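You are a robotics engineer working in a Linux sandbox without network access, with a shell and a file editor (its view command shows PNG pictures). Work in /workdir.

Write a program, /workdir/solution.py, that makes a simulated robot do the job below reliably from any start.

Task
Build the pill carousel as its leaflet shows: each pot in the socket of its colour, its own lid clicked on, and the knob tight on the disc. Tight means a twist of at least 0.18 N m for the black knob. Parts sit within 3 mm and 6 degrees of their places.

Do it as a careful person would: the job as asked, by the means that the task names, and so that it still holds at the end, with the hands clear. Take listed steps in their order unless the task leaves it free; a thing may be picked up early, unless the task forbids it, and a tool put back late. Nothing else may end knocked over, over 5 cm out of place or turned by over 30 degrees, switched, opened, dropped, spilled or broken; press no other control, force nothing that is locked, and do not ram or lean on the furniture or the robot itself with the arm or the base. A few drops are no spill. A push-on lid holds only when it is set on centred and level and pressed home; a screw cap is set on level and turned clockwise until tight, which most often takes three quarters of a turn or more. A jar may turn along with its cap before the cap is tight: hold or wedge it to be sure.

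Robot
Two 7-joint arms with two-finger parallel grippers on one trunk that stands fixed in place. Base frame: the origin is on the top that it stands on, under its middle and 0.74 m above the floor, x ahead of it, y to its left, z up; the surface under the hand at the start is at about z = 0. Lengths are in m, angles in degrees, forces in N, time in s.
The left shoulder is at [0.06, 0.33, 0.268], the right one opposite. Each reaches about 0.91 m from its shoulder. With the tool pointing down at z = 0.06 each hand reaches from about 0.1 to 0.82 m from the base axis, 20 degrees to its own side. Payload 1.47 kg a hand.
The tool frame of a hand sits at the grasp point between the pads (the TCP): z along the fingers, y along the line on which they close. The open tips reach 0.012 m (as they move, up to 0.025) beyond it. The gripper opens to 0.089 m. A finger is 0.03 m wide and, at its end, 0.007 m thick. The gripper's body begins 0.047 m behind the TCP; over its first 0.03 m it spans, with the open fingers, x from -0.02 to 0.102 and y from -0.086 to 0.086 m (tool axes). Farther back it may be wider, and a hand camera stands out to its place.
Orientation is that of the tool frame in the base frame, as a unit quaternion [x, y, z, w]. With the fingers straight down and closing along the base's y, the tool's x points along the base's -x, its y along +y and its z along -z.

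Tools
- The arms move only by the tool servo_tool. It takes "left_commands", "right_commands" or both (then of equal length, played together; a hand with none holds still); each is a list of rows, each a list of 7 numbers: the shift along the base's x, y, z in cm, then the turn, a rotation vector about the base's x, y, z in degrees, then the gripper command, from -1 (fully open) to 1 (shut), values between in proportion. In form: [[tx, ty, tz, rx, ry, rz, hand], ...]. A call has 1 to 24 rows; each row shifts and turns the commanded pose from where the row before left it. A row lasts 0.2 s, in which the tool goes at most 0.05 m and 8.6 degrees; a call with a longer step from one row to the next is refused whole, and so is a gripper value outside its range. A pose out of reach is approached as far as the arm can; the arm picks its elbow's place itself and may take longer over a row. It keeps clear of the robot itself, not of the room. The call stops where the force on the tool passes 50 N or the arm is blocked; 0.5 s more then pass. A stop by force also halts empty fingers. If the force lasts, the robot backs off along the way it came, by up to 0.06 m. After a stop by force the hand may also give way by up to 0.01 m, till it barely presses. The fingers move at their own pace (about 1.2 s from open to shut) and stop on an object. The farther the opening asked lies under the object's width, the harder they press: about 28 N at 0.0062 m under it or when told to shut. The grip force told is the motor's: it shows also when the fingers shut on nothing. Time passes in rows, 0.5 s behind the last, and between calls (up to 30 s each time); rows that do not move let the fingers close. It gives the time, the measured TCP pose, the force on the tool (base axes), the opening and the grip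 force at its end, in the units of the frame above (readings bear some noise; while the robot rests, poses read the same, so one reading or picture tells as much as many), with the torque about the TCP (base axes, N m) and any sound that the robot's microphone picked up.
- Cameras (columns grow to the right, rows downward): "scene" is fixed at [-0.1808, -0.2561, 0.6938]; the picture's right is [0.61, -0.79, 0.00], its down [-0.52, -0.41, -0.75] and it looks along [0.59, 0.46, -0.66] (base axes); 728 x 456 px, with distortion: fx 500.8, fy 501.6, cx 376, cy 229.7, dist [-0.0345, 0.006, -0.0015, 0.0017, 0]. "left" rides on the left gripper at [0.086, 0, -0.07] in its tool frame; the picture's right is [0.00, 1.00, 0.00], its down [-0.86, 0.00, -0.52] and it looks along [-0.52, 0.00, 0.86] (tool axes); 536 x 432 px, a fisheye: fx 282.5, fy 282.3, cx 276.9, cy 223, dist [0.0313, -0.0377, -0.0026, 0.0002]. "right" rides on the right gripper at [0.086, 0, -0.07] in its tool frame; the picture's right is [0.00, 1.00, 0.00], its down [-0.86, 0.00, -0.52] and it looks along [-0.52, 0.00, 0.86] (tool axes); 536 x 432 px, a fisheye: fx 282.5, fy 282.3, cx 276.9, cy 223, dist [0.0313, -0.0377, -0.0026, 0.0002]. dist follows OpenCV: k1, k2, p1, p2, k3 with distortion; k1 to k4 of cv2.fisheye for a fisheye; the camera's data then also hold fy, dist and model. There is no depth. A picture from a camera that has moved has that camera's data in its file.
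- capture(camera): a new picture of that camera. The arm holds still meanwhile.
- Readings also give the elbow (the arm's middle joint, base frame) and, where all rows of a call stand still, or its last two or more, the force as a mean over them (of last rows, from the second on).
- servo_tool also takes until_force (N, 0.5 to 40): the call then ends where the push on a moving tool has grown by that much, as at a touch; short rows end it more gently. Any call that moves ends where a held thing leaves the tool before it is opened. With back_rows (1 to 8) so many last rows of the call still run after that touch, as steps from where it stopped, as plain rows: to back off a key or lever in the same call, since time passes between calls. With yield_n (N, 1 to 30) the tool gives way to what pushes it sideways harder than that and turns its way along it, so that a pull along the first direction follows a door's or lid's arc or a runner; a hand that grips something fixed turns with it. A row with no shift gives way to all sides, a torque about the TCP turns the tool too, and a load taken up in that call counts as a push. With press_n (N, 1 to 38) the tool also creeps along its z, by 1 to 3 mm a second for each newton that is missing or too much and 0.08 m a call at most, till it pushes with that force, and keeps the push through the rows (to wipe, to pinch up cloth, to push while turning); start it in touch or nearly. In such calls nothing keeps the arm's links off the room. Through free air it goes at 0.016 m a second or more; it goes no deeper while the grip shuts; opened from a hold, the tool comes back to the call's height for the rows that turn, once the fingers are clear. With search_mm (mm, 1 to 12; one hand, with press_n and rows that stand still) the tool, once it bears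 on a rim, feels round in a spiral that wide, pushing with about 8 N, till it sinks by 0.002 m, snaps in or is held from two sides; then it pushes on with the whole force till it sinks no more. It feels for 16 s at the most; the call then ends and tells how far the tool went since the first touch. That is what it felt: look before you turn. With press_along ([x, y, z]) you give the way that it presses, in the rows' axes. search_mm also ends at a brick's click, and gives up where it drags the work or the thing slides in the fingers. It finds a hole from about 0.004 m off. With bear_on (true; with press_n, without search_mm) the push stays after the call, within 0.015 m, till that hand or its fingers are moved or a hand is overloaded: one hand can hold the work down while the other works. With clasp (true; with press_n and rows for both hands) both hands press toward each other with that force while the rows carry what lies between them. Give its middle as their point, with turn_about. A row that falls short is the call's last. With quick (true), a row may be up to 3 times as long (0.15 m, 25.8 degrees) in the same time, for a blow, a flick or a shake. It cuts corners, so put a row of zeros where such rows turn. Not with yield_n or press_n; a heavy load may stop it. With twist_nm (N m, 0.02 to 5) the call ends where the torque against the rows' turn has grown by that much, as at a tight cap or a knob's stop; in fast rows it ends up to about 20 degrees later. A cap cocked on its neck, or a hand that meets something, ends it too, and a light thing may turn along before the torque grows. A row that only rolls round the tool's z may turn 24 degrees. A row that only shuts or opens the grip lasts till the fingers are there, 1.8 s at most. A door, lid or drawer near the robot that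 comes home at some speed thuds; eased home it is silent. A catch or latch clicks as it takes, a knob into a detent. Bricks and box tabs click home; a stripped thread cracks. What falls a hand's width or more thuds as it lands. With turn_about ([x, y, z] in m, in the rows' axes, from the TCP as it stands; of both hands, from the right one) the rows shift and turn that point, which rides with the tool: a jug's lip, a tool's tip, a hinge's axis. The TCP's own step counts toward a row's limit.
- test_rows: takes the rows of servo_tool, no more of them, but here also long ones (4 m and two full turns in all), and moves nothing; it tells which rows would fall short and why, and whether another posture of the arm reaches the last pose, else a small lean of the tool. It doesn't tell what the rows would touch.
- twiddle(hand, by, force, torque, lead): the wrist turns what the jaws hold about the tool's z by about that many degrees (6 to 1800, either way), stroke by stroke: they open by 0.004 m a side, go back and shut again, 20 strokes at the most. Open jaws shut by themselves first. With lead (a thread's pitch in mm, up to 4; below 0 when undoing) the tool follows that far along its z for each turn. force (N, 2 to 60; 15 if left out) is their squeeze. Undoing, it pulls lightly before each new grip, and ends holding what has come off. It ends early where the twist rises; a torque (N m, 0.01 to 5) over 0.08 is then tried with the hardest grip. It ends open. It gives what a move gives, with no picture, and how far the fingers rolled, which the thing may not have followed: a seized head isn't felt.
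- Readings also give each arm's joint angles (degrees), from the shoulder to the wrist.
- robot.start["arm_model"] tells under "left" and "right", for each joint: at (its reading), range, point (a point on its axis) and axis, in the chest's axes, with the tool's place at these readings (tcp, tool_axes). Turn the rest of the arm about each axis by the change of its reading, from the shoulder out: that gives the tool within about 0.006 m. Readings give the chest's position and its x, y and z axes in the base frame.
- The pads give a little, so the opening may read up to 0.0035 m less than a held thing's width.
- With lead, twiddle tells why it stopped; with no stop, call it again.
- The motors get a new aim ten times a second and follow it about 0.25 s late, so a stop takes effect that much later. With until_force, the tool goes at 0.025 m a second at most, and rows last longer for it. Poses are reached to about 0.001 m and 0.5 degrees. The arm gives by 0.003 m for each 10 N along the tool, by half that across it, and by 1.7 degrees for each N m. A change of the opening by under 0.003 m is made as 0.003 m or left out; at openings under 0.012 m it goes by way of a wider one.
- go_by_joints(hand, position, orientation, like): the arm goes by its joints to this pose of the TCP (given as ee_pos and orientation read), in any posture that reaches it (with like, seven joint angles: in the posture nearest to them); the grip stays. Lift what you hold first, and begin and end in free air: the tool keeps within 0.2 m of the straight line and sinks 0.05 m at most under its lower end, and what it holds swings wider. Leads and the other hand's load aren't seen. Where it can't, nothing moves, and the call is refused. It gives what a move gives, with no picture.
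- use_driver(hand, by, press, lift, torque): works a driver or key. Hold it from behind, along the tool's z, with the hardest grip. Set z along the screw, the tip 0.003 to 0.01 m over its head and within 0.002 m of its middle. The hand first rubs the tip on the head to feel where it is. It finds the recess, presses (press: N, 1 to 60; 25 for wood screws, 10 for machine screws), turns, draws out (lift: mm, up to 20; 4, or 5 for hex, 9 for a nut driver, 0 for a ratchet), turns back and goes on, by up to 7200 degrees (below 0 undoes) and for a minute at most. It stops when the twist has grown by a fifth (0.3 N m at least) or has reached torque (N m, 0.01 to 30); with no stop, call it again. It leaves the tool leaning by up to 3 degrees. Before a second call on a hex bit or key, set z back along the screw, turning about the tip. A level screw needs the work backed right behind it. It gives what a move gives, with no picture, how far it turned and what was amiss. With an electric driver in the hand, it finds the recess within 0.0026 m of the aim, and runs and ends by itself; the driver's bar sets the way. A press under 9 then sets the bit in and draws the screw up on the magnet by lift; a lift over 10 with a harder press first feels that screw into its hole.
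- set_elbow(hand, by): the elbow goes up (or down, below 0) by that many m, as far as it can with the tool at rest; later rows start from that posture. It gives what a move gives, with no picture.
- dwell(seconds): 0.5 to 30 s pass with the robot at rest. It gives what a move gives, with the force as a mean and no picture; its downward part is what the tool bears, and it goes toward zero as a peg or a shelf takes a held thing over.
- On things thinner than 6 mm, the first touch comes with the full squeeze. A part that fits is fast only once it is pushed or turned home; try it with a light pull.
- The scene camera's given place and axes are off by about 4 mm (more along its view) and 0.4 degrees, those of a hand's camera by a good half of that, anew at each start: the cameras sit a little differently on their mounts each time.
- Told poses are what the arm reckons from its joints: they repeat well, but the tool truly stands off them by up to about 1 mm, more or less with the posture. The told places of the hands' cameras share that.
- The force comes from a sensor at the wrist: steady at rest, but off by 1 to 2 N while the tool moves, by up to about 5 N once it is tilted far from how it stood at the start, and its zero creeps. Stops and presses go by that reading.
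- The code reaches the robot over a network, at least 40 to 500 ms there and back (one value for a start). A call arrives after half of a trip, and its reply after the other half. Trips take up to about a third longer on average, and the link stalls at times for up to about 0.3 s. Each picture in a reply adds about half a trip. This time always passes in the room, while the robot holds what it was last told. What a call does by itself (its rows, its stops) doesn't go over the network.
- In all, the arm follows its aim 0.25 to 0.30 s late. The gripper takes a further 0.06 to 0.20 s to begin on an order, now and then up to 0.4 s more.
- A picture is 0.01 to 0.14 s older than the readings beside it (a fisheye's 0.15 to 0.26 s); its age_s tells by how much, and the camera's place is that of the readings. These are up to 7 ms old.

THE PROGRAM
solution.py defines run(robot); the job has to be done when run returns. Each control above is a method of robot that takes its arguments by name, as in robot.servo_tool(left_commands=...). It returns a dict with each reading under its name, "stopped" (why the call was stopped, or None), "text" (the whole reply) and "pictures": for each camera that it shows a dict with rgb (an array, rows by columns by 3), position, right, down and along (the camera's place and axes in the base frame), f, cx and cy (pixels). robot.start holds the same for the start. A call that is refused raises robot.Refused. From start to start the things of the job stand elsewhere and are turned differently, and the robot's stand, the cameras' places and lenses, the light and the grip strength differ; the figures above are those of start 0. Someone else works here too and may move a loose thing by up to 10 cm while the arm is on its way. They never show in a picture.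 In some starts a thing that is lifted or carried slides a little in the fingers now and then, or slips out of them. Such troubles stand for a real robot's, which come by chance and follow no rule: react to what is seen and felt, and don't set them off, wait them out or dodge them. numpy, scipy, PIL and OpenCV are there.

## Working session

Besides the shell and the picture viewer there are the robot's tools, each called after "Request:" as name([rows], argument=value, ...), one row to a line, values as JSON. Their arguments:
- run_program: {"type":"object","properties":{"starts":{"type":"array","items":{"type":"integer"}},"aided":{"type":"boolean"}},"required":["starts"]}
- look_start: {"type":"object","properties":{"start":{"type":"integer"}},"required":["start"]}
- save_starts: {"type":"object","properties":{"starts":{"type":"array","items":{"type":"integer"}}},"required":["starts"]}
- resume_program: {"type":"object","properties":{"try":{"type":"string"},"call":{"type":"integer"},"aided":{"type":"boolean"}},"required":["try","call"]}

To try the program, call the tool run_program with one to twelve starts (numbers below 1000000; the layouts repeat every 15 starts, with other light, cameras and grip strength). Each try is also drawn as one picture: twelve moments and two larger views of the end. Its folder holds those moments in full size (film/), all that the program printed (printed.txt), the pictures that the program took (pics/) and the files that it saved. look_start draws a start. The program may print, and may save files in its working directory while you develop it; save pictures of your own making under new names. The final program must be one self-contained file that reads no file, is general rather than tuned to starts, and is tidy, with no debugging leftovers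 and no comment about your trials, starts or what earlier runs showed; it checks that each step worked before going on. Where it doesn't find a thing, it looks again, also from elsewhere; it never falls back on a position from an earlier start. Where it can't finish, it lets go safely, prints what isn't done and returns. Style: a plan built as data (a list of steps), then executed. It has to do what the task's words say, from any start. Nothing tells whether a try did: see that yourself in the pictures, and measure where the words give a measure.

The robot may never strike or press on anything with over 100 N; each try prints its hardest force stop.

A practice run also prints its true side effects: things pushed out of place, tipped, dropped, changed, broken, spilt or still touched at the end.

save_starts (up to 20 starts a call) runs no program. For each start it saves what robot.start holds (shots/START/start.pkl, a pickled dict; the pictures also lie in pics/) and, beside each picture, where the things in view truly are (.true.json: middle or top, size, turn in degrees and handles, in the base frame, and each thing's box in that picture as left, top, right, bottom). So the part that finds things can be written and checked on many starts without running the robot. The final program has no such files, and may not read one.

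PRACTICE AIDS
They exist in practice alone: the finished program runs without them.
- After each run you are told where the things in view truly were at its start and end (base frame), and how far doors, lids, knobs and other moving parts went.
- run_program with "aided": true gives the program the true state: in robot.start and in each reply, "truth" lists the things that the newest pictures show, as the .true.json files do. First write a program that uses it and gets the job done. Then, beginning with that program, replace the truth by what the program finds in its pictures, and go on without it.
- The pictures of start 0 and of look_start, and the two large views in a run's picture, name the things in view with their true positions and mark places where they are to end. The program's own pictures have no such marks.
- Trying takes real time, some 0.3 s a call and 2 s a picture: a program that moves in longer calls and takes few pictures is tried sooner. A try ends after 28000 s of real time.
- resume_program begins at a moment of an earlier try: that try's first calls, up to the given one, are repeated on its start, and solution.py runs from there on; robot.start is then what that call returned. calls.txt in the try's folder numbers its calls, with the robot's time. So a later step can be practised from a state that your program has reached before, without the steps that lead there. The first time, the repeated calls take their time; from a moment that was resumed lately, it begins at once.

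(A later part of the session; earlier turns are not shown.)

```bash
cd /workdir && cat src/30_room.py src/40_arm.py
```

```text
# ---------------------------------------------------------------- the work space

class Room:
    """What stands where, and how a hand gets about among it."""

    def __init__(self):
        self.parts = {(kind, colour): Part(kind, colour) for kind, colour in KIT}
        self.fitted = []
        self.base = None
        self.table = None  # outline of the ground on which the parts were first found
        self.free = np.any([length(ground_grid(CELL)[..., None, :2] - shoulder) < 0.1
                            for shoulder in SHOULDERS.values()], axis=0)  # of other things
        self.leeway = np.ones(self.free.shape)  # each cell's distance from other things

    def loose(self):
        return [part for part in self.parts.values()
                if part.foot is not None and part not in self.fitted]

    def things(self):
        frame = [self.base.plate, self.base.post, *self.base.rings()] if self.base else []
        return frame + self.fitted + self.loose()

    def place(self, part, base=None):
        """Where a part's foot belongs."""
        base = base or self.base
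        middle = base.socket(part.colour) if part.colour in HUES else base.foot
        return np.r_[middle[:2], REST[part.kind]]

    def in_place(self, part):
        return length(part.foot - self.place(part)) < 0.003 and part.tilt < 6.0

    def fit(self, part):
        self.fitted.append(part)
        self.set_base(self.base)

    def remove(self, part):
        part.foot = None
        self.fitted = [other for other in self.fitted if other is not part]

    def set_base(self, base):
        self.base = Base(base.foot * [1, 1, 0], base.turn)
        for part in self.fitted:
            part.foot, part.lean = self.place(part), np.zeros(3)

    def identify(self, views):
        """Looks for the base and the upright parts in these views; tells whether all are there."""
        base = find_base(views)
        if base is None:
            return False
        self.set_base(base)
        for part in self.parts.values():
            part.foot, part.lean = None, np.zeros(3)
            for seen, worth in sightings(views, [replace(part, foot=np.zeros(3))]):
                if worth > 0.2 and self.distances(seen.middle[None] - UP)[0] > 0.008:
                    part.foot = seen.foot
                    break
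        ground = np.vstack([thing.points()[:, :2] for thing in self.things()])
        self.table = cv2.convexHull(ground.astype(np.float32))
        return len(self.loose()) == len(self.parts)

    def traces(self, part, view):
        """The likeliest places at which a view shows something of a missing part."""
        postures = [replace(part, foot=z * UP, lean=np.zeros(3)) for z in (0.0, POT_TOP)]
        postures += [part.posed(part.shape.radius * UP, np.r_[np.pi / 2 * compass(angle), 0.0])
                     for angle in (0.0, 60.0, 120.0)]
        others = self.loose() + self.fitted if part.colour not in HUES else []
        return [seen.middle for seen, _ in sightings([view], postures, self.things(), 0.3)
                if self.distances(seen.middle[None] * [1, 1, 0])[1] > -0.005
                and all(length(seen.middle - other.middle) > 0.02 for other in others)][:2]

    def chart(self, views, heights=TALLEST):
        """Adds to the map of the other things.  Unseen space counts as taken where it stands
        on the table or closely overhangs what does."""
        for view in views:
            self.free = self.free | seen_through(view, self.things(), heights)
        standing = np.logical_and.accumulate(~self.free, axis=2)
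        bulky = ndimage.binary_opening(standing, np.ones((5, 5, 1)))
        full = ~self.free & (standing | ndimage.binary_dilation(bulky, np.ones((9, 9, 1))))
        full = np.pad(full, ((0, 0), (0, 0), (0, 12)))
        self.leeway = CELL * np.where(full, 0.5 - ndimage.distance_transform_edt(full),
                                      ndimage.distance_transform_edt(~full) - 0.5)

    def posts(self, beside=None):
        """The known things, but for those at one spot, as upright posts: x, y, radius, top."""
        posts = [*FIXTURES]
        for part in self.things():
            outline, middle = part.points(), part.middle[:2]
            if beside is None or length(middle - beside[:2]) > 0.008:
                hub = 0.013 if part.kind == "disc" else 0.0
                posts.append((*middle, length(outline[:, :2] - middle).max(),
                              outline[:, 2].max() + hub))
        return np.array(posts, np.float32)

    def distances(self, points, beside=None):
        """How far points are from the known things, and from whatever else may stand there."""
        x, y, z = np.moveaxis(points, -1, 0).astype(np.float32)
        known = np.full(x.shape, 0.1, np.float32)
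        for post_x, post_y, radius, top in self.posts(beside):
            low = z < top + 0.04
            wide = np.hypot(x[low] - post_x, y[low] - post_y) - radius
            known[low] = np.minimum(known[low], np.maximum(wide, z[low] - top))
        cells = np.array([y - CORNER[1], x - CORNER[0], z]) / CELL
        return known, ndimage.map_coordinates(self.leeway, cells, order=1, mode="nearest")

    def gaps(self, poses, opening, hold=None, beside=None):
        """The same two distances for a hand and its load, at each of these poses."""
        return [gap.min(-1) for gap in self.distances(hand_points(poses, opening, hold), beside)]

    def relief(self, margin, leeway):
        """A function that gives the height of the ground under points, with things widened."""
        fine = CELL / 3
        levels = ((self.leeway < leeway) * np.arange(self.leeway.shape[2])).max(2) * CELL
        heights = np.kron(levels, np.ones((3, 3)))[1:, 1:].astype(np.float32)
        for x, y, radius, top in sorted(self.posts().tolist(), key=lambda post: post[3]):
            post = cv2.circle(np.zeros_like(heights), (([x, y] - CORNER) / fine).round().astype(int),
                              round((radius + margin) / fine), top, -1)
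            heights = np.maximum(heights, post)
        return lambda points: sample(heights, (points[..., :2] - CORNER) / fine, cv2.INTER_NEAREST)

    def route(self, arm, goal, hold=None):
        """A clear way round the shoulder to a pose: short, and with a load also low and, where
        that costs little, not over other things."""
        start, end = arm.to_polar(arm.pose), arm.to_polar(goal)
        shares = np.linspace(0.0, 1.0, 25)
        busy = min(max(abs(end - start)[[0, 3, 4]]) / 30.0, 1.0)
        bow = np.minimum(np.minimum(shares, 1.0 - shares) * 4.0, 1.0)
        ways = []
        for bulge, timing in itertools.product((0.0, 0.04, -0.04, 0.09, -0.09, 0.15, -0.15),
                                               ((0.0, 1.0), (0.2, 0.8), (0.1, 0.5), (0.5, 0.9))):
            way = start + shares[:, None] * (end - start)
            way[:, 3:] = start[3:] + (end - start)[3:] * np.interp(shares, timing, [0, 1])[:, None]
            excess = 1.0 - EASY_LEAN / np.maximum(outward_lean(*way[:, 3:].T), EASY_LEAN)
            way[:, 4] *= 1.0 - excess * bow * busy
            least = NEAR + 0.03 + 0.27 * np.sin(np.radians(outward_lean(*way[:, 3:].T)))
            radius = np.clip(way[:, 1] + bulge, least, FAR)
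            way[:, 1] += (radius - way[:, 1]) * bow * busy
            ways.append([arm.polar(*mark) for mark in way])
        ways = np.array(ways)

        opening = max(arm.read("gripper_width"), arm.opening)
        known, other = (gap.min() for gap in self.gaps(ways[0, ::24], opening, hold))
        ground = self.relief(np.clip(known - 0.004, -0.005, 0.012), min(other - 0.008, 0.016))
        points = hand_points(ways, opening, hold)
        heights = ground(points)
        robot = heights > 0.3
        blocked = (robot & (points[..., 2] < heights)).any(-1)
        need = ways[..., 2] + (heights * ~robot + 0.011 - points[..., 2]).max(-1)
        need[:, ::24] = np.maximum(need[:, ::24], ways[:, ::24, 2])
        strides = length(np.diff(ways * [1, 1, 0, 0.002, 0.002], axis=1))
        along = np.cumsum(np.insert(strides, 0, 0.0, axis=1), axis=1)
        fall = np.maximum(abs(along[:, None] - along[..., None]) - 0.025, 0.0)
        floor = min(start[2], end[2]) if hold else ways[..., 2]
        ways[..., 2] = np.maximum((need[:, None] - fall).max(-1), floor)
        ways[..., 2] = np.minimum(ways[..., 2], max(start[2], end[2], 0.33))

        ways = np.insert(ways, [0, 25], [arm.pose, goal], axis=1)
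        change = np.diff(ways, axis=1)
        rows = np.maximum(length(change[..., :3]) / 0.04, length(change[..., 3:]) / 8.0)
        risk = 1.0 + (15.0 * ways[..., 2] + 5.0 * (ground(ways) > 0.0)) * bool(hold)
        way = ways[((rows * risk[:, 1:]).sum(1) + 100.0 * (blocked | (need > 0.335)).sum(1)).argmin()]
        # Pauses, so that the corners above the two ends are not cut.
        first = [way[1]] * 2 if way[1, 2] > start[2] + 0.004 else []
        last = [way[-2]] * 2 if way[-2, 2] > end[2] + 0.004 else []
        return [*first, *way[2:-2], *last, goal]

    def base_room(self, middle):
        """How much room the base would have round it, standing there."""
        rim = Part("plate", "white", middle).points()
        return min([self.distances(rim)[1].min() + 0.008] + [
            length(part.middle[:2] - middle[:2]) - part.shape.radius - PLATE_RADIUS
            for part in self.loose()])

    def free_spots(self, part, near, arm):
        """Places on the table, in easy reach of the left hand, to set a part down."""
        spots = ground_grid(0.02).reshape(-1, 3)
        reach = length(spots[:, :2] - SHOULDERS["left"])
        spots = spots[(reach > NEAR + 0.04) & (reach < 0.55) & (length(spots) > 0.17)
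                      & (length(spots[:, :2] - arm.shoulder) < FAR - 0.04)]
        spots = spots[[cv2.pointPolygonTest(self.table, spot[:2].tolist(), True) > 0.02
                       for spot in spots]]
        room = np.minimum(*self.distances(spots)) - part.shape.radius
        worth = np.minimum(room, 0.05) - 0.04 * length(spots[:, :2] - near[:2])
        return [spots[i] for i in np.argsort(-worth)[:12:3] if room[i] > 0.008]

# ---------------------------------------------------------------- moving an arm

def grip_command(opening):
    return float(np.clip(1.0 - 2.0 * opening / OPEN, -1.0, 1.0))


class Arm:
    """One arm: keeps the pose it was last told, moves it, and notes what it hears."""

    def __init__(self, robot, name, readings):
        self.robot, self.name, self.readings = robot, name, readings
        self.shoulder, self.side = SHOULDERS[name], np.sign(SHOULDERS[name][1])
        self.opening = OPEN
        self.sounds = []
        self.mount = np.zeros(6)  # correction of its camera's told place
        self.aim = self.measured()

    def read(self, what):
        return self.readings[f"{self.name}_{what}"]

    def measured(self):
        return np.array(self.read("ee_pos")), Rotation.from_quat(self.read("orientation"))

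    @property
    def height(self):
        return self.read("ee_pos")[2]

    @property
    def gripping(self):
        return self.read("finger_force") > 8.0

    @property
    def pose(self):
        """The told pose, with the heading counted as the wrist is wound."""
        place, turn = self.aim
        x_axis, y_axis, z_axis = turn.as_matrix().T
        wrist = self.read("joint angles")[6] * self.side
        wound = bearing(place[:2] - self.shoulder) + wrist
        heading = wound + wrap(bearing(y_axis) + 90.0 - wound)
        return np.r_[place, heading, np.degrees(np.arctan2(x_axis[2], -z_axis[2]))]

    def polar(self, swing, radius, z, wrist, pitch=0.0):
        return np.r_[self.shoulder + radius * compass(swing), z, swing + wrist, pitch]

    def to_polar(self, pose):
        swing = self.swing_at(pose)
        return np.array([swing, self.radius_at(pose), pose[2], pose[3] - swing, pose[4]])

    def swing_at(self, place):
        return bearing(place[:2] - self.shoulder)

    def radius_at(self, place):
        return float(length(place[:2] - self.shoulder))

    def rows(self, poses):
        (place, turn), grip, rows = self.aim, grip_command(self.opening), []
        for pose in poses:
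            after = attitude(pose)
            rows.append([*((pose[:3] - place) * 100.0).tolist(),
                         *(after * turn.inv()).as_rotvec(degrees=True).tolist(), grip])
            place, turn = pose[:3], after
        return rows

    def paced(self, path, step, turn=7.8):
        """Poses along a path from the present pose, one for each row."""
        path = np.vstack([self.pose, *path])
        change = np.diff(path, axis=0)
        cost = np.maximum(length(change[:, :3]) / step, length(change[:, 3:]) / turn)
        cost = np.r_[0.0, np.cumsum(np.where(cost < 1e-9, 1.5, cost))]  # a repeat is a pause
        marks = np.linspace(0.0, cost[-1], int(np.ceil(cost[-1])) + 1)[1:]
        if cost[-1] > 0.5:
            marks = np.r_[marks[:-1], cost[-1] - 0.25 * marks[0], cost[-1]]
        return np.column_stack([np.interp(marks, cost, column) for column in path.T])

    def reaches(self, path):
        poses = self.paced(path, 0.02, 10.0)
        if len(poses) > 24:
            keep = np.linspace(0, len(poses) - 6, 20).round().astype(int)[1:]
            poses = np.vstack([poses[keep], poses[-5:]])
        try:
            reply = self.robot.test_rows(**{f"{self.name}_commands": self.rows(poses)})
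        except self.robot.Refused:
            return False
        return "fall short" not in reply["text"]

    def call(self, tool, **arguments):
        reply = getattr(self.robot, tool)(**arguments)
        self.readings.update(reply)
        self.sounds += [line for line in reply["text"].splitlines() if line.startswith("heard")]
        return reply

    def heard(self, sound):
        return any(sound in line for line in self.sounds)

    def servo(self, poses, **options):
        """Runs through poses; tells whether the call ended early in a way that is no trouble."""
        for first in range(0, len(poses), 24):
            batch, empty = poses[first:first + 24], not self.gripping
            reply = self.call("servo_tool", **{f"{self.name}_commands": self.rows(batch)},
                              **options)
            self.aim = batch[-1][:3].copy(), attitude(batch[-1])
            why = "out of reach" if "out of reach" in reply["text"] else reply["stopped"]
            if why:
                if "asked" in why or "search_mm" in options or (empty and "left the tool" in why):
                    return True
                self.trim()
                raise Trouble(why)
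        return False

    def follow(self, path, step=0.04):
        """Moves through free air and comes to rest at the path's end."""
        goal = path[-1]
        for _ in range(3):
            self.servo([*self.paced(path, step), goal])
            place, turn = self.measured()
            if (length(place - goal[:3]) < 0.0025
                    and (turn * attitude(goal).inv()).magnitude() < np.radians(1.2)):
                return
            self.aim, path, step = (place, turn), [goal], 0.01
            if length(self.read("contact_force")) > 10.0:
                break
        raise Trouble(f"the {self.name} arm did not arrive")

    def feel(self, start, goal, force=4.0, step=0.003):
        """Goes along a line that begins close by and stops at a touch; tells if there was one."""
        self.trim()
        touched = self.servo(self.paced([start, goal], step), until_force=force)
        if touched:
            way = unit(goal[:3] - start[:3])
            self.aim = start[:3] + way * ((self.measured()[0] - start[:3]) @ way), self.aim[1]
        return touched

    def look(self):
        picture = self.call("capture", camera=self.name)["pictures"][self.name]
        return View(picture, self.mount, self.measured(), self.read("gripper_width"))

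    def trim(self):
        """Counts further moves from where the tool is, so that its lag is made up."""
        self.aim = self.measured()

    def press(self, force, path=None, rows=3, **options):
        """Pushes down with a force, standing still or along a path."""
        poses = [self.pose] * rows if path is None else self.paced(path, 0.005)
        stopped = self.servo(poses, press_n=force, **options)
        give = 0.0003 * max(self.read("contact_force")[2], 0.0)
        self.aim[0][2] = self.height - give
        return stopped

    def grip(self, opening):
        self.opening = opening
        row = [0.0] * 6 + [grip_command(opening)]
        if self.call("servo_tool", **{f"{self.name}_commands": [row]})["stopped"]:
            self.trim()

    def holds(self, width):
        return self.gripping and abs(self.read("gripper_width") - width) < 0.004

    def shut_on(self, width):
        """Shuts the fingers; tells whether they meet a thing that wide."""
        self.grip(width - 0.008)
        return self.holds(width)

    def twist(self, width, torque):
        """Grips a thing, winds it clockwise up to a torque and lets go; gives the torque felt."""
        slack, felt = self.read("ft_torque")[2], 0.0
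        for _ in range(40 * self.shut_on(width)):
            self.servo([self.pose - [0.0, 0.0, 0.0, 0.3, 0.0]])
            felt = self.read("ft_torque")[2] - slack
            if felt >= torque:
                break
        self.grip(width + 0.012)
        self.trim()
        return felt

    def unwind(self, pose):
        """Goes by its joints to a pose, into the posture that has the elbow on top."""
        swing, _, _, wrist, _ = (self.to_polar(pose) * self.side).tolist()
        with contextlib.suppress(self.robot.Refused):
            self.call("go_by_joints", hand=self.name, position=pose[:3].tolist(),
                      orientation=attitude(pose).as_quat().tolist(),
                      like=[-0.6 * swing, -12.0, -0.4 * swing, 135.0, 0.0, 57.0, wrist])
        self.trim()
```

```bash
cd /workdir && sed -n 1,420p src/50_skills.py
```

```text
# ---------------------------------------------------------------- getting about and looking

# Poses from which the table is looked over, as swing, radius, z, wrist and pitch.
FIRST_LOOKS = [(88, 0.30, 0.27, 90, 15), (58, 0.32, 0.27, 90, 15), (28, 0.32, 0.27, 90, 15),
               (-2, 0.32, 0.27, 90, 15), (-32, 0.34, 0.27, 90, 15), (-62, 0.36, 0.27, 90, 15),
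               (-60, 0.42, 0.27, 20, 15), (-50, 0.38, 0.27, -50, 10)]
SECOND_LOOKS = [(-65, 0.33, 0.25, -60, 20), (-35, 0.34, 0.28, 0, 22), (0, 0.3, 0.25, -40, 5),
                (35, 0.34, 0.28, 0, 22), (70, 0.28, 0.25, -30, 10), (120, 0.26, 0.25, 30, 10)]
PARKED = {"left": (85, 0.38, 0.33), "right": (-15, 0.29, 0.33)}


class Scout:
    """Takes a hand about the work space, one arm at a time, and finds things with its camera."""

    def __init__(self, robot):
        readings = dict(robot.start)
        self.left, self.right = Arm(robot, "left", readings), Arm(robot, "right", readings)
        self.arm = self.right
        self.room = Room()
        self.hold = None
        self.tried = []  # poses from which the present piece of work has been tried
        self.gauged = []  # places round which the heights of other things have been measured

    def use(self, arm):
        """Gives the work space to this arm."""
        if arm is not self.arm:
            self.park()
            self.arm = arm

    def park(self):
        wrist = np.clip(self.arm.to_polar(self.arm.pose)[3], -140.0, 140.0)
        if not self.travel(self.arm.polar(*PARKED[self.arm.name], wrist)):
            raise Trouble(f"the {self.arm.name} arm does not get out of the way")

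    def lift(self, by):
        self.arm.follow([backed(self.arm.pose, by)], 0.02)

    def travel(self, goal):
        return self.approach([(0.0, [goal])]) is not None

    def go(self, route):
        """Follows a route; where it leads close by other things, slowly and feeling for them."""
        arm = self.arm
        poses = arm.paced(route, 0.01)
        tight = np.flatnonzero(self.room.gaps(poses, arm.opening, self.hold)[1] < 0.003)
        if len(tight):
            arm.follow([arm.pose, *poses[:tight[0]]])
            if arm.servo(arm.paced(poses[tight[0]:tight[-1] + 1], 0.003, 2.0), until_force=7.0):
                arm.trim()
                reached = length(poses[:, :3] - arm.pose[:3]).argmin()
                arm.follow([poses[max(reached - 3, 0)]], 0.01)
                raise Trouble("something is in the hand's way")
            route = poses[tight[-1]:]
        arm.follow(route)

    def rank(self, arm, options, opening, beside=None, costs=0.0, wanted_wrist=None):
        """Orders ways of doing a piece of work, each a list of poses, by ease and by room."""
        options, tried = np.array(options), np.reshape(self.tried, (-1, 5))
        known, other = (gap.min(1) for gap in self.room.gaps(options, opening, beside=beside))
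        wanted_wrist = arm.to_polar(arm.pose)[3] if wanted_wrist is None else wanted_wrist
        ranked = []
        for poses, gap, leeway, cost in zip(options, known, other, np.zeros(len(options)) + costs):
            _, radius, _, wrist, pitch = arm.to_polar(poses[-1])
            folded = min(arm.radius_at(backed(pose, 0.27)) for pose in poses)
            novelty = length((tried - poses[-1]) / [0.03, 0.03, 0.03, 45.0, 20.0])
            if gap > 0.001 and folded > 0.165 and radius < FAR + 0.003 * abs(pitch):
                cost += (6.0 * max(1.0 - gap / 0.018, 0.0) ** 2
                         + 14.0 * max(1.0 - leeway / 0.022, 0.0) ** 2
                         + 130.0 * max(NEAR + 0.02 - folded, 0.0)
                         + 3.0 * np.exp(-novelty ** 2).sum()
                         + abs(pitch) / 30.0 + max(outward_lean(wrist, pitch) - EASY_LEAN, 0.0) / 6.0
                         + abs(wrist - wanted_wrist) / 150.0 + (wrist / 250.0) ** 2)
                ranked.append((cost, poses))
        return sorted(ranked, key=lambda option: option[0])

    def ease_arm(self):
        """Takes the hand over open ground, and the arm there into its usual posture.  With the
        upper arm upright, as in these poses, that hardly moves the hand."""
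        arm = self.arm
        wrist = np.clip(arm.to_polar(arm.pose)[3], -120.0, 120.0)
        poses = np.array([arm.polar(swing, 0.44, 0.15, wrist) for swing in range(-45, 91, 15)])
        costs = (0.02 * length(poses[:, :3] - arm.pose[:3])
                 - np.minimum(np.minimum(*self.room.gaps(poses, OPEN)), 0.07))
        pose = self.go_first([(costs[i], [poses[i]]) for i in costs.argsort()[:4]])
        if pose is None:
            arm.unwind(arm.polar(arm.swing_at(arm.pose), 0.3, 0.33, wrist))
        else:
            arm.unwind(arm.polar(arm.swing_at(pose), 0.4, 0.17, wrist))

    def go_first(self, ranked):
        """Goes to the first pose of the best way that the arm can follow; gives its last."""
        for _, poses in ranked[:30]:
            route = self.room.route(self.arm, poses[0], self.hold)
            if self.arm.reaches([*route, *poses[1:]]):
                self.tried.append(poses[-1])
                self.go(route)
                return poses[-1]
        return None

    def approach(self, ranked):
        """The same; where the arm is wound up or finds no way, after easing its posture."""
        wound = abs(self.arm.read("joint angles")[2]) > (110.0 if self.hold else 75.0)
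        pose = None if wound else self.go_first(ranked)
        if pose is None and ranked:
            self.ease_arm()
            pose = self.go_first(ranked)
        return pose

    def tour(self, looks):
        self.use(self.left)
        for look in looks:
            if self.travel(self.arm.polar(*look)):
                yield self.arm.look()

    def look_at(self, place, height, wrists=WRISTS[4:-4], short_of=0.02):
        """A picture of a place and its surroundings from above."""
        self.use(self.left)
        arm, options = self.arm, []
        for wrist in wrists:
            spot = place[:2] - short_of * compass(arm.swing_at(place) + wrist)
            for nearer, z in itertools.product((0.0, 0.06), (height, height + 0.05)):
                radius = np.clip(arm.radius_at(spot) - nearer, NEAR + 0.03, FAR - 0.1)
                options.append([arm.polar(arm.swing_at(spot), radius, z, wrist, 100 * (z - 0.14))])
        costs = np.resize([0.0, 1.0, 1.5, 2.5], len(options))
        if self.approach(self.rank(arm, options, arm.opening, costs=costs)) is None:
            raise NoView("there is no pose to look from")
        if not self.hold and arm.opening < OPEN:
            arm.grip(OPEN)
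        return arm.look()

    def look_round(self, place):
        """Close pictures of a place from three sides."""
        side = np.copysign(100.0, self.left.to_polar(self.left.pose)[3])
        return [self.look_at(place, 0.14, WRISTS[abs(WRISTS - wrist) < 22])
                for wrist in (side, 0.0, -side)]

    def gauge(self, place):
        """Measures how high the other things round a place are; tells whether that was new."""
        if any(length(place - other) < 0.06 for other in self.gauged):
            return False
        self.gauged.append(place)
        views = [self.look_at(place, 0.27, WRISTS[8:-8], 0.08)]
        pose = self.arm.pose
        for turn in (180.0, 90.0):
            self.arm.follow([shifted(pose, np.r_[0.033 * compass(pose[3] + turn), 0.0])])
            views.append(self.arm.look())
        self.room.chart(views[:1], skyline(views))
        return True

    def survey(self):
        """Finds the base and the parts, and with the base the true seat of the camera."""
        room = self.room
        views = list(self.tour(FIRST_LOOKS))
        if not room.identify(views):
            views += self.tour(SECOND_LOOKS)
            room.identify(views)
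        if room.base is None:
            raise Trouble("the base is nowhere to be seen")
        room.chart(views)
        self.gauge(room.base.foot)
        close = self.look_round(room.base.foot)
        base = find_base(close) or room.base
        change, share = fit(close, lambda c: base.moved(c).features(),
                            [0.005, 0.005, 0.0, 0.05] + [0.0025] * 3 + [0.005] * 3,
                            [base.post], (9, 6, 4, 2.5, 2), np.zeros(6))
        room.set_base(base.moved(change))
        if share < 0.8:
            raise Trouble("the pictures of the base do not agree")
        self.left.mount = change[4:]

    def search(self, part, near):
        """Finds a part that is not where or how it was thought to be: round a place, then
        all over the table."""
        room, studied = self.room, []
        room.remove(part)
        for view in itertools.chain([self.look_at(near, 0.22)],
                                    self.tour(SECOND_LOOKS + FIRST_LOOKS)):
            for place in [*room.traces(part, view), np.r_[near[:2], 0.02]]:
                if all(length(place[:2] - other[:2]) > 0.025 for other in studied):
                    studied.append(place)
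                    with contextlib.suppress(NoView):
                        if self.study(part, place):
                            return
        raise Trouble(f"the {part} is nowhere to be seen")

    def study(self, part, place):
        """Looks closely for a part at a place, however it lies; tells whether it is there."""
        room, views = self.room, self.look_round(place)
        if length(place - room.base.foot) < PLATE_RADIUS + 0.03:
            self.measure_base(views)
        seen, share = posture(views, part, place, room.things())
        if share < 0.65 or room.distances(seen.middle[None])[1] < -0.008:
            return False
        part.foot, part.lean = seen.foot, seen.lean
        if abs(seen.axes[2, 2]) > 0.993 and seen.middle[2] < part.shape.height / 2 + 0.002:
            part.lean = lean_to(np.sign(seen.axes[2, 2]) * UP)
            part.foot = np.r_[seen.middle[:2], part.shape.height * (seen.tilt > 90.0)]
        if room.in_place(seen):
            room.fit(part)
        return True

    def measure(self, part, view):
        """By how much a part stands off where it was thought to; None if it is not there."""
        others = [other for other in self.room.things() if other is not part]
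        others += [self.hold.at(self.arm.measured())] if self.hold else []
        change, share = fit([view], lambda c: [part.moved(c)], [0.005, 0.005, 0.0007, 0, 0, 0],
                            others, (12, 7, 4, 2.5, 2))
        enough = 0.6 if part.kind == "pot" else 0.45  # glare may hide the edge of a flat top
        return change[:3] * [1, 1, 0] if share > enough else None

    def measure_base(self, views):
        """Corrects the base's place by its outlines; tells whether it was found."""
        room = self.room
        before, held = room.base, [self.hold.at(self.arm.measured())] if self.hold else []
        for afresh in (False, True):
            base = (find_base(views) or before) if afresh else before
            room.set_base(base)
            change, share = fit(views, lambda c: base.moved(c).features(),
                                [0.004, 0.004, 0.001, 0.04],
                                [base.post, *room.fitted, *room.loose(), *held], (9, 5, 3, 2))
            if share > 0.65:
                room.set_base(base.moved(change))
                return True
        room.set_base(before)
        return False

    def look_at_base(self):
        for height, wrists in ((0.15, WRISTS[4:-4]), (0.24, WRISTS[4:9]), (0.24, WRISTS[-9:-4])):
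            if self.measure_base([self.look_at(self.room.base.foot, height, wrists)]):
                return
        raise Trouble("the base is not to be seen")

    def measure_hold(self, view):
        """Corrects how the held part lies in the fingers by its outline; tells if that showed."""
        if not self.arm.holds(self.hold.width):
            raise Trouble(f"the {self.hold.part} has left the fingers")
        tool, fits = self.arm.measured(), []
        axes = np.kron(np.eye(2), tool[1].as_matrix())
        for slide, tip in itertools.product((0.0, 0.005, 0.01), (0.0, -0.25, 0.25)):
            guess = self.hold.at(tool).moved(axes @ [0.0, 0.0, slide, 0.0, tip, 0.0])
            change, share = fit([view], lambda c: [guess.moved(axes @ c)],
                                [0.002, 0.002, 0.002, 0.0, 0.06, 0.0], (), (10, 6, 3, 2, 2))
            fits.append((share, guess.moved(axes @ change)))
            if share > 0.8:
                break
        share, seen = max(fits, key=lambda pair: pair[0])
        if share < 0.55:
            return False
        if seen.tilt < 3.0:
            level = replace(seen, lean=np.zeros(3))
            change, _ = fit([view], lambda c: [level.moved(c)], [0.002] * 3 + [0] * 3, (), (3, 2))
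            seen = level.moved(change)
        back = tool[1].inv()
        self.hold = Hold(self.hold.part, back.apply(seen.foot - tool[0]), back.apply(seen.axes[:, 2]))
        return True


# ---------------------------------------------------------------- taking and leaving things

class Handler(Scout):
    """Picks parts up, however they lie, and sets them down."""

    def grips(self, part, later_wrist):
        """The ways to grip a loose part, as arm, opening and ranked poses; the best first."""
        shape, choices = part.shape, []
        openings = [shape.grip_width + 0.022, shape.grip_width + 0.01]
        openings += [shape.height + 0.014] * part.lying
        for arm, opening in itertools.product((self.left, self.right), openings):
            least = 7.0 * (arm is self.right) + 4.0 * (opening != openings[0])
            if any(ranked[0][0] < least + 2.0 for _, _, ranked in choices):
                continue
            options, costs = [], []
            for pose in grasp_poses(part, arm.swing_at(part.foot), opening != openings[0]):
                hold = Hold.taking(part, pose)
                if hold.width < opening - 0.007:
                    options.append([backed(pose, by) for by in (0.055, 0.025, 0.0)])
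                    costs.append(least + 100.0 * abs(hold.foot[0]) if hold.square
                                 else least + 3.0 + hold.awkwardness(PITCHES).min())
            ranked = self.rank(arm, options, opening, part.middle, costs, later_wrist)
            choices += [(arm, opening, ranked)] * bool(ranked)
        return sorted(choices, key=lambda choice: choice[2][0][0])

    def reach_for(self, part, later_wrist):
        """Brings an open hand over a loose part; gives the pose in which to grip it."""
        swing = self.left.swing_at(part.foot)
        above = np.array([np.r_[part.middle + 0.02 * UP, swing + wrist, 0.0] for wrist in WRISTS])
        if np.mean(self.room.gaps(above, OPEN)[1] < 0.015) > 0.7:
            self.gauge(part.middle)
        for arm, opening, ranked in self.grips(part, later_wrist):
            self.use(arm)
            arm.opening = opening
            pose = self.approach(ranked)
            if pose is not None:
                return pose
        raise Trouble(f"no hand gets at the {part}")

    def pick(self, part, later_wrist):
        """Takes a loose part up."""
        if part.foot is None:
            self.search(part, self.room.base.foot)
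        for _ in range(4):
            pose = self.reach_for(part, later_wrist)
            shift = self.measure(part, self.arm.look())
            if shift is not None:
                part.foot, pose = part.foot + shift, shifted(pose, shift)
                if not self.arm.reaches([backed(pose, 0.05), backed(pose, -0.002)]):
                    continue
                if self.grasp(part, pose):
                    self.room.remove(part)
                    return self.lift(0.042)
            self.search(part, part.middle)
        raise Trouble(f"the {part} could not be gripped")

    def grasp(self, part, pose):
        """Goes down round a part and shuts the fingers; tells whether they hold it."""
        arm, hold, opening = self.arm, Hold.taking(part, pose), self.arm.opening
        start = backed(pose, length(arm.pose[:3] - pose[:3]))
        if not arm.feel(backed(start, -0.005), pose, 6.0, 0.004):
            if arm.shut_on(hold.width):
                self.hold = hold
                return True
            arm.grip(opening)
        arm.follow([start], 0.02)
        return False

    def release(self, rise):
        width, self.hold = self.hold.width, None
        self.arm.grip(width + 0.01)
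        self.lift(rise)

    def lower(self, goal, above):
        """Feels the held part down to a pose; gives how far above that it came to rest."""
        arm = self.arm
        arm.follow([shifted(goal, (arm.pose[2] - goal[2]) * UP)] * 2
                   + [shifted(goal, (above + 0.003) * UP)], 0.02)
        arm.feel(shifted(goal, above * UP), shifted(goal, -0.005 * UP))
        if not arm.holds(self.hold.width):
            raise Trouble(f"the {self.hold.part} has left the fingers")
        return arm.height - goal[2]

    def set_down(self):
        """Puts the held part on a free spot in easy reach: upright if the wrist can turn it
        that far, else on its side."""
        arm, hold, part = self.arm, self.hold, self.hold.part
        pitches = sorted({min(PITCHES[abs(PITCHES) <= most], key=hold.awkwardness)
                          for most in (20.0, 45.0, 60.0)})
        costs = np.tile(hold.awkwardness(np.array(pitches)), len(WRISTS))
        for spot in self.room.free_spots(part, arm.pose, arm):
            goals = [hold.landing(spot, arm.swing_at(spot) + wrist, pitch)
                     for wrist in WRISTS for pitch in pitches]
            options = [[shifted(goal, 0.05 * UP), backed(goal, 0.055), goal] for goal in goals]
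            goal = self.approach(self.rank(arm, options, hold.width + 0.01, costs=costs))
            if goal is None:
                continue
            if self.lower(goal, 0.042) < 0.01:
                part.foot, part.lean = spot, np.zeros(3)
                self.release(0.055)
                if hold.tilt(goal[4]) > 10.0:
                    self.search(part, spot)
                return
            arm.follow([shifted(goal, 0.06 * UP)], 0.02)
        raise Trouble(f"there is no place to set the {part} down")

    def take(self, part, later_wrist):
        """Gets a part into the left hand, upright between fingers that point straight down."""
        for _ in range(5):
            self.pick(part, later_wrist)
            if self.arm is self.left and self.hold.square:
                return
            self.set_down()
        raise Trouble(f"the {part} could not be taken from above")

    def recover(self):
        """After trouble: gets the hand clear and empty, and finds what has fallen from it."""
        arm, hold = self.arm, self.hold
        arm.trim()
        push = np.array(arm.read("contact_force"))
        if length(push) > 10.0:
            arm.follow([shifted(arm.pose, 0.015 * unit(push))], 0.01)
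        if not (hold and arm.shut_on(hold.width)):
            self.hold = None
            arm.grip(min(max(arm.read("gripper_width"), hold.width if hold else 0.0) + 0.008, OPEN))
        if hand_points(arm.pose, arm.opening, self.hold)[:, 2].min() < STUD_TOP:
            ways_out = (backed(arm.pose, 0.03), shifted(arm.pose, 0.03 * UP), arm.pose)
            arm.follow([next((way for way in ways_out if arm.reaches([way])), arm.pose)], 0.02)
        if self.hold:
            self.set_down()
        elif hold:
            self.search(hold.part, arm.pose[:3])

    def let_go(self):
        """Puts whatever is still in the fingers down on what lies beneath it."""
        arm = self.arm
        arm.trim()
        if arm.gripping:
            arm.feel(arm.pose, shifted(arm.pose, -arm.height * UP))
            arm.grip(min(arm.read("gripper_width") + 0.01, OPEN))
            self.hold = None
            self.lift(0.05)


# ---------------------------------------------------------------- building

# How far the hand stands off a part's place so that the camera sees both it and the part.
STAND_OFF = {"pot": 0.003, "lid": 0.027, "disc": 0.1, "knob": 0.085}
PRESSING_GAP = 0.015  # between fingertips that press or feel


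class Builder(Handler):
    """What the robot can do to the kit.  Each skill checks its result or raises Trouble."""

    def __init__(self, robot):
        super().__init__(robot)
        self.base_shift, self.base_turn = np.zeros(3), 0.0  # how far the robot has moved it

    def move_base(self, shift, turn):
        """Takes the base by its post and shifts and turns it, just off the table."""
        arm, room = self.left, self.room
```

```bash
cd /workdir && sed -n 420,640p src/50_skills.py; cat src/60_plan.py src/90_dev.py dev/x_fault.py
```

```text
        arm, room = self.left, self.room
        self.look_at_base()
        arm.opening = 0.034
        before, post = room.base, room.base.post
        grips = [grasp_pose(post, arm.swing_at(post.foot) + wrist - turn / 2, pitch)
                 for wrist in WRISTS[abs(WRISTS) <= 135.0 - abs(turn) / 2] for pitch in (0.0, -8.0)]
        change = np.r_[shift, turn, 0.0]
        sweeps = np.linspace(grips, grips + change, 7)
        costs = abs(sweeps[0, :, 4]) - 500.0 * np.minimum(room.gaps(sweeps, 0.022)[1].min(0), 0.02)
        ranked = self.rank(arm, [[backed(pose, 0.06), pose] for pose in grips], arm.opening,
                           post.foot, costs, -turn / 2)
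        pose = self.approach([(cost, [over, pose, pose + change, pose])
                              for cost, (over, pose) in ranked])
        if pose is None or not self.grasp(post, pose):
            raise Trouble("the base could not be taken by its post")
        self.hold, goal = None, pose + change
        try:
            arm.follow([shifted(pose, 0.004 * UP)] * 2 + [shifted(goal, 0.004 * UP)] * 2 + [goal],
                       0.01)
        finally:
            arm.grip(0.034)
            self.lift(0.06)
            room.set_base(before.moved(np.r_[shift, np.radians(turn)]))
            self.look_at_base()
            self.base_shift += room.base.foot - before.foot
            self.base_turn += wrap(room.base.turn - before.turn)

    def bring_in_reach(self, part):
        """Where the base stands close to the left shoulder, eases it out a little and turns
        a part's place away from the shoulder."""
        arm, room = self.left, self.room
        for _ in range(4):
            if arm.radius_at(room.place(part)) >= NEAR - 0.005:
                return
            middle, swing = room.base.foot, arm.swing_at(room.base.foot)
            shifts = [np.r_[size * compass(swing + angle), 0.0] - self.base_shift
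                      for size in (0.015, 0.03, 0.044) for angle in range(-60, 61, 15)]
            shifts = [shift for shift in shifts if room.base_room(middle + shift) > 0.008]
            shift = max([np.zeros(3), *shifts], key=lambda s: min(arm.radius_at(middle + s), 0.275)
                        - 0.1 * length(s))
            turn = 0.0
            if arm.radius_at(room.place(part) + shift) < NEAR and length(shift) < 0.01:
                waiting = [room.base.direction(other.colour) for other in room.parts.values()
                           if other.kind == part.kind and other not in room.fitted
                           and other.colour in HUES and arm.radius_at(room.place(other)) < NEAR]
                if not waiting:
                    return
                turn = min(np.arange(-175.0, 176.0, 5.0), key=lambda t: abs(t) + 10.0 * max(
                    abs(wrap(np.array(waiting) + t - swing)).max() - 100.0, 0.0))
            self.move_base(shift, turn)

    def turn_base_back(self):
        for _ in range(3):
            if abs(wrap(self.base_turn)) < 8.0:
                return
            self.move_base(np.zeros(3), -wrap(self.base_turn))
        raise Trouble("the base does not turn back")

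    def ways_in(self, hold):
        """Ways to bring a held part to its place, best first: poses to look, to go in, to rest."""
        kind, place = hold.part.kind, self.room.place(hold.part)
        rise = ENTRY[kind] - place[2] + 0.021
        goals = [hold.pose(place, self.left.swing_at(place) + wrist) for wrist in WRISTS]
        options = [[shifted(goal, np.r_[-STAND_OFF[kind] * compass(goal[3]), rise]),
                    shifted(goal, rise * UP), goal] for goal in goals]
        return self.rank(self.left, options, hold.width + 0.01, place)

    def aim(self, part):
        """Carries the held part to its place and measures both; gives the pose that seats it."""
        arm, room = self.arm, self.room
        for _ in range(4):
            place = room.place(part)
            goal = self.approach(self.ways_in(self.hold))
            if goal is None:
                raise Trouble(f"the place of the {part} is out of reach")
            view = arm.look()
            if not self.measure_hold(view):
                continue
            if not self.hold.square:
                raise Trouble(f"the {part} has slid in the fingers")
            if not self.measure_base([view]):
                self.look_at_base()
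            elif length(room.place(part) - place) < 0.008:
                pot = room.parts.get(("pot", part.colour))
                shift = self.measure(pot, view) if part.kind == "lid" else np.zeros(3)
                if shift is not None and length(shift) < 0.003:
                    return self.hold.pose(room.place(part) + shift, goal[3])
        raise Trouble(f"the place of the {part} could not be measured")

    def clear_base(self, part):
        """Takes what has fallen on the base off it, unless that is the part to be fitted."""
        for other in self.room.loose():
            if other is not part and length((other.middle - self.room.base.foot)[:2]) < PLATE_RADIUS:
                self.pick(other, None)
                self.set_down()

    def seat(self, part):
        """Brings a part from the table to its place and lets go of it there."""
        arm, room = self.left, self.room
        if part in room.fitted:
            return
        self.clear_base(part)
        self.bring_in_reach(part)
        seated = replace(part, foot=room.place(part), lean=np.zeros(3))
        ways_in = self.ways_in(Hold.taking(seated, grasp_pose(seated, 0.0, 0.0)))
        self.take(part, arm.to_polar(ways_in[0][1][-1])[3] if ways_in else None)
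        depth = ENTRY[part.kind] - REST[part.kind]
        for _ in range(3):
            goal = self.aim(part)
            high = self.lower(goal, depth + 0.003)
            if 0.5 * min(depth, 0.008) < high < depth + 0.003:
                arm.press(8.0, search_mm=3)
                arm.trim()
                arm.feel(arm.pose, np.r_[arm.pose[:2], goal[2] - 0.005, goal[3:]])
                high = arm.height - goal[2]
            if -0.0045 < high <= 0.5 * min(depth, 0.008) and arm.holds(self.hold.width):
                found = self.hold.at(arm.measured()).foot - room.place(part)
                room.set_base(room.base.moved(np.r_[found, 0.0]))
                room.fit(part)
                return self.release(part.shape.height - part.shape.tip_height + 0.025)
            arm.follow([np.r_[arm.pose[:2], goal[2] + depth + 0.02, goal[3:]]], 0.02)
        raise Trouble(f"the {part} does not go into its place")

    def come_over(self, part, opening, wanted_wrist=None):
        """Brings the empty hand over a fitted part; gives the pose in which to grip it."""
        self.use(self.left)
        arm, swing = self.arm, self.arm.swing_at(part.foot)
        if length(arm.pose[:2] - part.foot[:2]) > 0.012:
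            self.look_at_base()
        arm.opening = opening
        poses = [grasp_pose(part, swing + wrist, 0.0) for wrist in WRISTS]
        options = [[backed(pose, part.shape.height + 0.012), pose] for pose in poses]
        pose = self.approach(self.rank(arm, options, opening, part.foot, 0.0, wanted_wrist))
        if pose is None:
            raise Trouble(f"the {part} is out of reach")
        return pose

    def touch_top(self, part):
        """Sets the fingertips on a fitted part; gives the height at which they meet it."""
        self.tried.clear()
        heading, reach = self.come_over(part, PRESSING_GAP)[3], finger_reach(PRESSING_GAP)
        top = np.r_[part.foot + (part.shape.height + reach) * UP, heading, 0.0]
        self.arm.grip(PRESSING_GAP)
        self.arm.feel(shifted(top, 0.008 * UP), shifted(top, -0.014 * UP))
        return self.arm.height - reach

    def fit_lid(self, lid):
        """Sets a lid on its pot and presses it, with the fingertips, till it clicks."""
        arm = self.left
        arm.sounds.clear()
        self.seat(lid)
        if abs(self.touch_top(lid) - LID_TOP) > 0.003:
            self.lift(0.04)
            self.search(lid, lid.foot)
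            raise Trouble(f"the {lid} does not sit on its pot")
        for force in (22.0, 30.0, 38.0):
            arm.press(force)
            if arm.heard("snap"):
                break
        self.lift(0.025)
        if not arm.heard("snap") and not self.lifts_pot(lid):
            raise Trouble(f"the {lid} did not click")

    def lifts_pot(self, lid):
        """Raises a lid, sees whether its pot comes along, and sets it back."""
        pose = self.come_over(lid, lid.shape.grip_width + 0.012)
        if not self.grasp(lid, pose):
            return False
        self.room.remove(lid)
        self.lift(0.032)
        shift = self.measure(self.room.parts["pot", lid.colour], self.arm.look())
        if self.lower(pose, 0.02) > 0.004:
            self.arm.press(8.0, search_mm=3)
        self.room.fit(lid)
        self.release(0.035)
        return shift is None or length(shift) > 0.003

    def screw_on(self, knob):
        """Starts the knob's thread under a light push, runs it down and twists it tight."""
        arm, width = self.left, knob.shape.grip_width
        pose = shifted(self.come_over(knob, width + 0.014, 135.0), 0.002 * UP)
        swing = arm.swing_at(pose)
        if not self.grasp(knob, pose):
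            self.search(knob, knob.foot)
            raise Trouble("the knob is not on the stud")
        self.hold = None
        arm.press(5.0, [np.r_[pose[:3], swing - abs(pose[3] - swing), 0.0]], twist_nm=TIGHT)
        arm.grip(width + 0.012)
        arm.trim()
        arm.follow([np.r_[pose[:2], arm.height, swing + 60.0, 0.0]])
        for _ in range(4):
            reply = arm.call("twiddle", hand=arm.name, by=1080, force=25, torque=TIGHT,
                             lead=THREAD_PITCH_MM)
            arm.trim()
            if reply["stopped"]:
                break
        twist = arm.twist(width, TIGHT)
        self.lift(0.03)
        foot = self.touch_top(knob) - knob.shape.height
        self.lift(0.04)
        if foot > KNOB_HOME + 0.0025 or twist < TIGHT:
            raise Trouble(f"the knob stands {1000 * (foot - KNOB_HOME):.0f} mm over the disc "
                          f"and took a twist of {twist:.2f} N m")

    def inspect(self, kind):
        """Looks whether the fitted parts of a kind sit in their places; finds those that do not."""
        room = self.room
        views = self.look_round(room.base.foot)
        if not self.measure_base(views):
            self.look_at_base()
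            raise Trouble("the base is not where it was")
        for part in [part for part in room.fitted if part.kind == kind]:
            change, share = fit(views, lambda c: [part.moved(c)], [0.002] * 3 + [0.04, 0.04, 0.0],
                                [other for other in room.things() if other is not part], (4, 3, 2))
            if share < 0.6 or not room.in_place(part.moved(change)):
                self.search(part, part.foot)
                if part not in room.fitted:
                    raise Trouble(f"the {part} is not in its place")


# ---------------------------------------------------------------- the plan

MOST_FAILURES = 8


@dataclass
class Step:
    """A piece of the job.  Steps of one stage may be taken in any order."""
    stage: int
    words: str
    skill: object
    arguments: tuple = ()
    done: bool = False
    failures: int = 0

    @property
    def part(self):
        return next((thing for thing in self.arguments if isinstance(thing, Part)), None)


def make_plan(builder):
    parts = builder.room.parts
    pots, lids = ([parts[kind, colour] for colour in COLOURS] for kind in ("pot", "lid"))
    disc, knob = parts["disc", "grey"], parts["knob", "black"]
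    return [
        Step(0, "find the base and the parts", builder.survey),
        *[Step(1, f"put the {pot} in its socket", builder.seat, (pot,)) for pot in pots],
        Step(2, "see that the pots are in place", builder.inspect, ("pot",)),
        *[Step(3, f"click the {lid} on", builder.fit_lid, (lid,)) for lid in lids],
        Step(4, "see that the lids are in place", builder.inspect, ("lid",)),
        Step(5, "turn the base as it stood", builder.turn_base_back),
        Step(6, "put the disc on the post", builder.seat, (disc,)),
        Step(7, "see that the disc is in place", builder.inspect, ("disc",)),
        Step(8, "set the knob on the stud", builder.seat, (knob,)),
        Step(9, "screw the knob tight", builder.screw_on, (knob,)),
    ]


def urgency(builder, step):
    """Orders steps: by stage, then those first whose place and part are in easy reach."""
    given_up = step.failures >= MOST_FAILURES
    if step.part is None or step.part.foot is None or builder.room.base is None:
        return step.stage, given_up, step.failures // 2, True, 0.0
    reach = builder.left.radius_at
    return (step.stage, given_up, step.failures // 2, reach(builder.room.place(step.part)) < NEAR,
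            -step.failures - min(reach(step.part.foot), NEAR + 0.05))


def attempt(words, skill, *arguments):
    """Uses a skill; tells whether it went well, and prints why not."""
    try:
        skill(*arguments)
    except Exception as trouble:  # whatever the cause, the hand has to be brought to safety
        print(f"Could not {words}: {trouble}")
        return False
    return True


def execute(builder, plan):
    """Works through the plan till all is done or a step has failed too often."""
    while not all(step.done for step in plan):
        step = min((step for step in plan if not step.done), key=lambda s: urgency(builder, s))
        if step.failures >= MOST_FAILURES:
            return
        step.done = attempt(step.words, step.skill, *step.arguments)
        if step.done:
            builder.tried.clear()
        else:
            step.failures += 1
            if not any(attempt("recover", builder.recover) for _ in range(4)):
                return
        for other in plan:
            other.done &= other.part is None or other.part in builder.room.fitted


def run(robot):
    builder = Builder(robot)
    plan = make_plan(builder)
    execute(builder, plan)
    attempt("let go", builder.let_go)
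    attempt("draw the hand back", builder.park)
    undone = [step.words for step in plan if not step.done]
    print("Not done: " + "; ".join(undone) if undone else "The carousel is built.")


# ================================================================ development hooks
import pickle as _pk, time as _tm, traceback as _tb
_LOG = open("log.txt", "w")
np.set_printoptions(precision=4, suppress=True, linewidth=200)
_D = {"depth": 0, "calls": 0, "t": 0.0}
def _say(*a): print("%6.1f #%d" % (_D["t"], _D["calls"]), " " * _D["depth"], *a, file=_LOG, flush=True)
def _short(x):
    if isinstance(x, Part): return f"{x}@{None if x.foot is None else x.foot.round(4)}"
    if isinstance(x, np.ndarray): return str(x.round(4)) if x.size < 12 else "arr"
    if isinstance(x, (float, np.floating)): return "%.4f" % x
    if isinstance(x, (bool, np.bool_, int, str, type(None))): return str(x)
    if isinstance(x, Arm): return x.name
    return type(x).__name__
def _wrap(cls, name, after=None, pre=True):
    f = getattr(cls, name)
    def g(self, *a, **k):
        args = ",".join(_short(x) for x in a)
        if pre: _say(">", name, args)
        _D["depth"] += 1
        try: r = f(self, *a, **k)
        except Exception as e:
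            _D["depth"] -= 1; _say("!", name, repr(e)[:200]); raise
        _D["depth"] -= 1
        if r is not None or after or not pre: _say("<", name, "" if pre else args, "=", _short(r), after(self, r, *a) if after else "")
        return r
    setattr(cls, name, g)
for _n in "survey gauge search pick grasp set_down move_base aim lower recover look_at_base park seat fit_lid screw_on inspect lifts_pot let_go".split():
    _wrap(Builder, _n)
def _true(p):
    return _T.get({"pot": f"{p.colour} pill pot", "lid": f"{p.colour} pot lid", "disc": "grey locking disc"}.get(p.kind))
_wrap(Builder, "measure", None, False)
_wrap(Builder, "touch_top", None, False)
_wrap(Arm, "twist", None, False)
_wrap(Builder, "study", lambda s, r, p, *a: (f"middle {p.middle} tilt {p.tilt:.0f} az {bearing(p.axes[:, 2]):.0f}" if r else "") + f" TRUE {_true(p)}", False)
_wrap(Builder, "measure_base", lambda s, r, *a: f"{s.room.base.foot[:2]} {s.room.base.turn:.2f}", False)
_wrap(Builder, "measure_hold", lambda s, r, *a: f"{s.hold.part.kind} {s.hold.foot * 1e3} pitch {s.hold.pitch:.1f}", False)
_wrap(Builder, "approach", lambda s, r, ranked: "" if r is None else "%s %s J%s" % ([(i, round(float(c), 1)) for i, (c, p) in enumerate(ranked) if (p[-1] == r).all()][:1], s.arm.to_polar(r).round(3), np.round(s.arm.read("joint angles")).astype(int)), False)
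def attempt(words, skill, *a):
    try: skill(*a)
    except Exception as e:
        print(f"#{_D['calls']} Could not {words}: {str(e)[:70]}")
        _D["fails"] = _D.get("fails", 0) + ("left the tool" not in str(e))
        if _D["fails"] > _FAULT["fails"]: raise SystemExit("too many failures")
        if not isinstance(e, Trouble): _say(_tb.format_exc()); raise SystemExit(_tb.format_exc()[-500:])
        return False
    return True
_like = likelihood
def likelihood(v, p, k):
    r = _like(v, p, k); _say("  likely %.2f tilt %.0f" % (r, p.tilt)); return r
_FAULT = {"p": 0.0, "left": 99, "calls": 1500, "late": 0.3, "fails": 7}
_RNG = np.random.default_rng()
import json as _js
_look = Arm.look
def _look2(s):
    v = _look(s)
    with open("views.jsonl", "a") as f: print(_js.dumps(dict(call=_D["calls"], pos=s.read("ee_pos"), quat=s.read("orientation"), w=s.read("gripper_width"), force=s.read("finger_force"), mount=s.mount.tolist(), truth=_T)), file=f)
    return v
Arm.look = _look2
_fit = fit
def fit(*a, **k):
    r = _fit(*a, **k); _say("  fit", (r[0] * 1e3).round(2), "%.2f" % r[1]); return r
_T = {}
class _Spy:
    def __init__(s, r): s.r = r; s.start = r.start; s.Refused = r.Refused
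    def __getattr__(s, name):
        def f(**k):
            _D["calls"] += 1
            if _D["calls"] > _FAULT["calls"]: raise SystemExit("call limit")
            rows = k.get("left_commands", [])
            try:
                if name == "servo_tool" and len(k) == 1 and len(rows) > 5 and _D.get("force", 0) > 8 and _D["w"] > 0.02 and length(np.sum(rows, 0)[:2]) > 8 and _FAULT["left"] > 0 and _RNG.random() < _FAULT["p"]:
                    _FAULT["left"] -= 1
                    n = int(_RNG.uniform(_FAULT["late"], 1.0) * (len(rows) - 3))
                    s.r.servo_tool(left_commands=rows[:n] + [r[:6] + [r[6] - 0.5] for r in rows[n:n + 3]])
                    st = s.r.servo_tool(left_commands=[[0] * 6 + [rows[0][6]]]); _D["calls"] += 1
                    st["stopped"] = "FAKE the held thing left the tool"
                else: st = getattr(s.r, name)(**k)
                _D["force"], _D["w"] = st.get("left_finger_force", _D.get("force", 0)), st.get("left_gripper_width", _D.get("w", 0))
            except s.Refused as e: _say("  .", name, "REFUSED", e); raise
            _D["t"] = st.get("t", _D["t"])
            h = k.get("hand") or ("right" if "right_commands" in k else "left")
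            ex = [l[:230] for l in st["text"].split("\n") if not l.startswith(("left_", "right_", "chest", "t:", "left joints", "right joints", "truth"))]
            if name == "capture":
                ch = []
                for t in st.get("truth") or []:
                    now = (t["centre"], t.get("tilt"), t["yaw"] if "base" in t["name"] else "")
                    if _T.setdefault(t["name"], now) != now: ch.append(f"{t['name']} {now[0]} {now[1]} {now[2]}")
                    _T[t["name"]] = now
                _say("  . capture", "TRUTH " + "; ".join(ch) if ch else "")
            elif name == "test_rows":
                if "fall short" in st["text"]: _say("  . test", " | ".join(ex)[:300])
            else: _say("  .", name[:5], len(k.get(h + "_commands", [])), {a: b for a, b in k.items() if "commands" not in a} or "", st[h + "_ee_pos"], "F", st[h + "_contact_force"], "Tz", st[h + "_ft_torque"][2], "w", st[h + "_gripper_width"], st[h + "_finger_force"], "ez", st[h + "_elbow"][2], " | ".join(ex))
            return st
        return f
_run = run
def run(robot):
    t0 = _tm.time()
    try: _run(_Spy(robot))
    except SystemExit as e: print(e)
    except Exception: _say(_tb.format_exc()); print(_tb.format_exc()[-600:])
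    print("sim %.0f s, real %.0f s, cpu %.0f, calls %d" % (_D["t"], _tm.time() - t0, _tm.process_time(), _D["calls"]))
_FAULT.update(p=0.35, late=0.65, fails=10, calls=1400, left=9)
```

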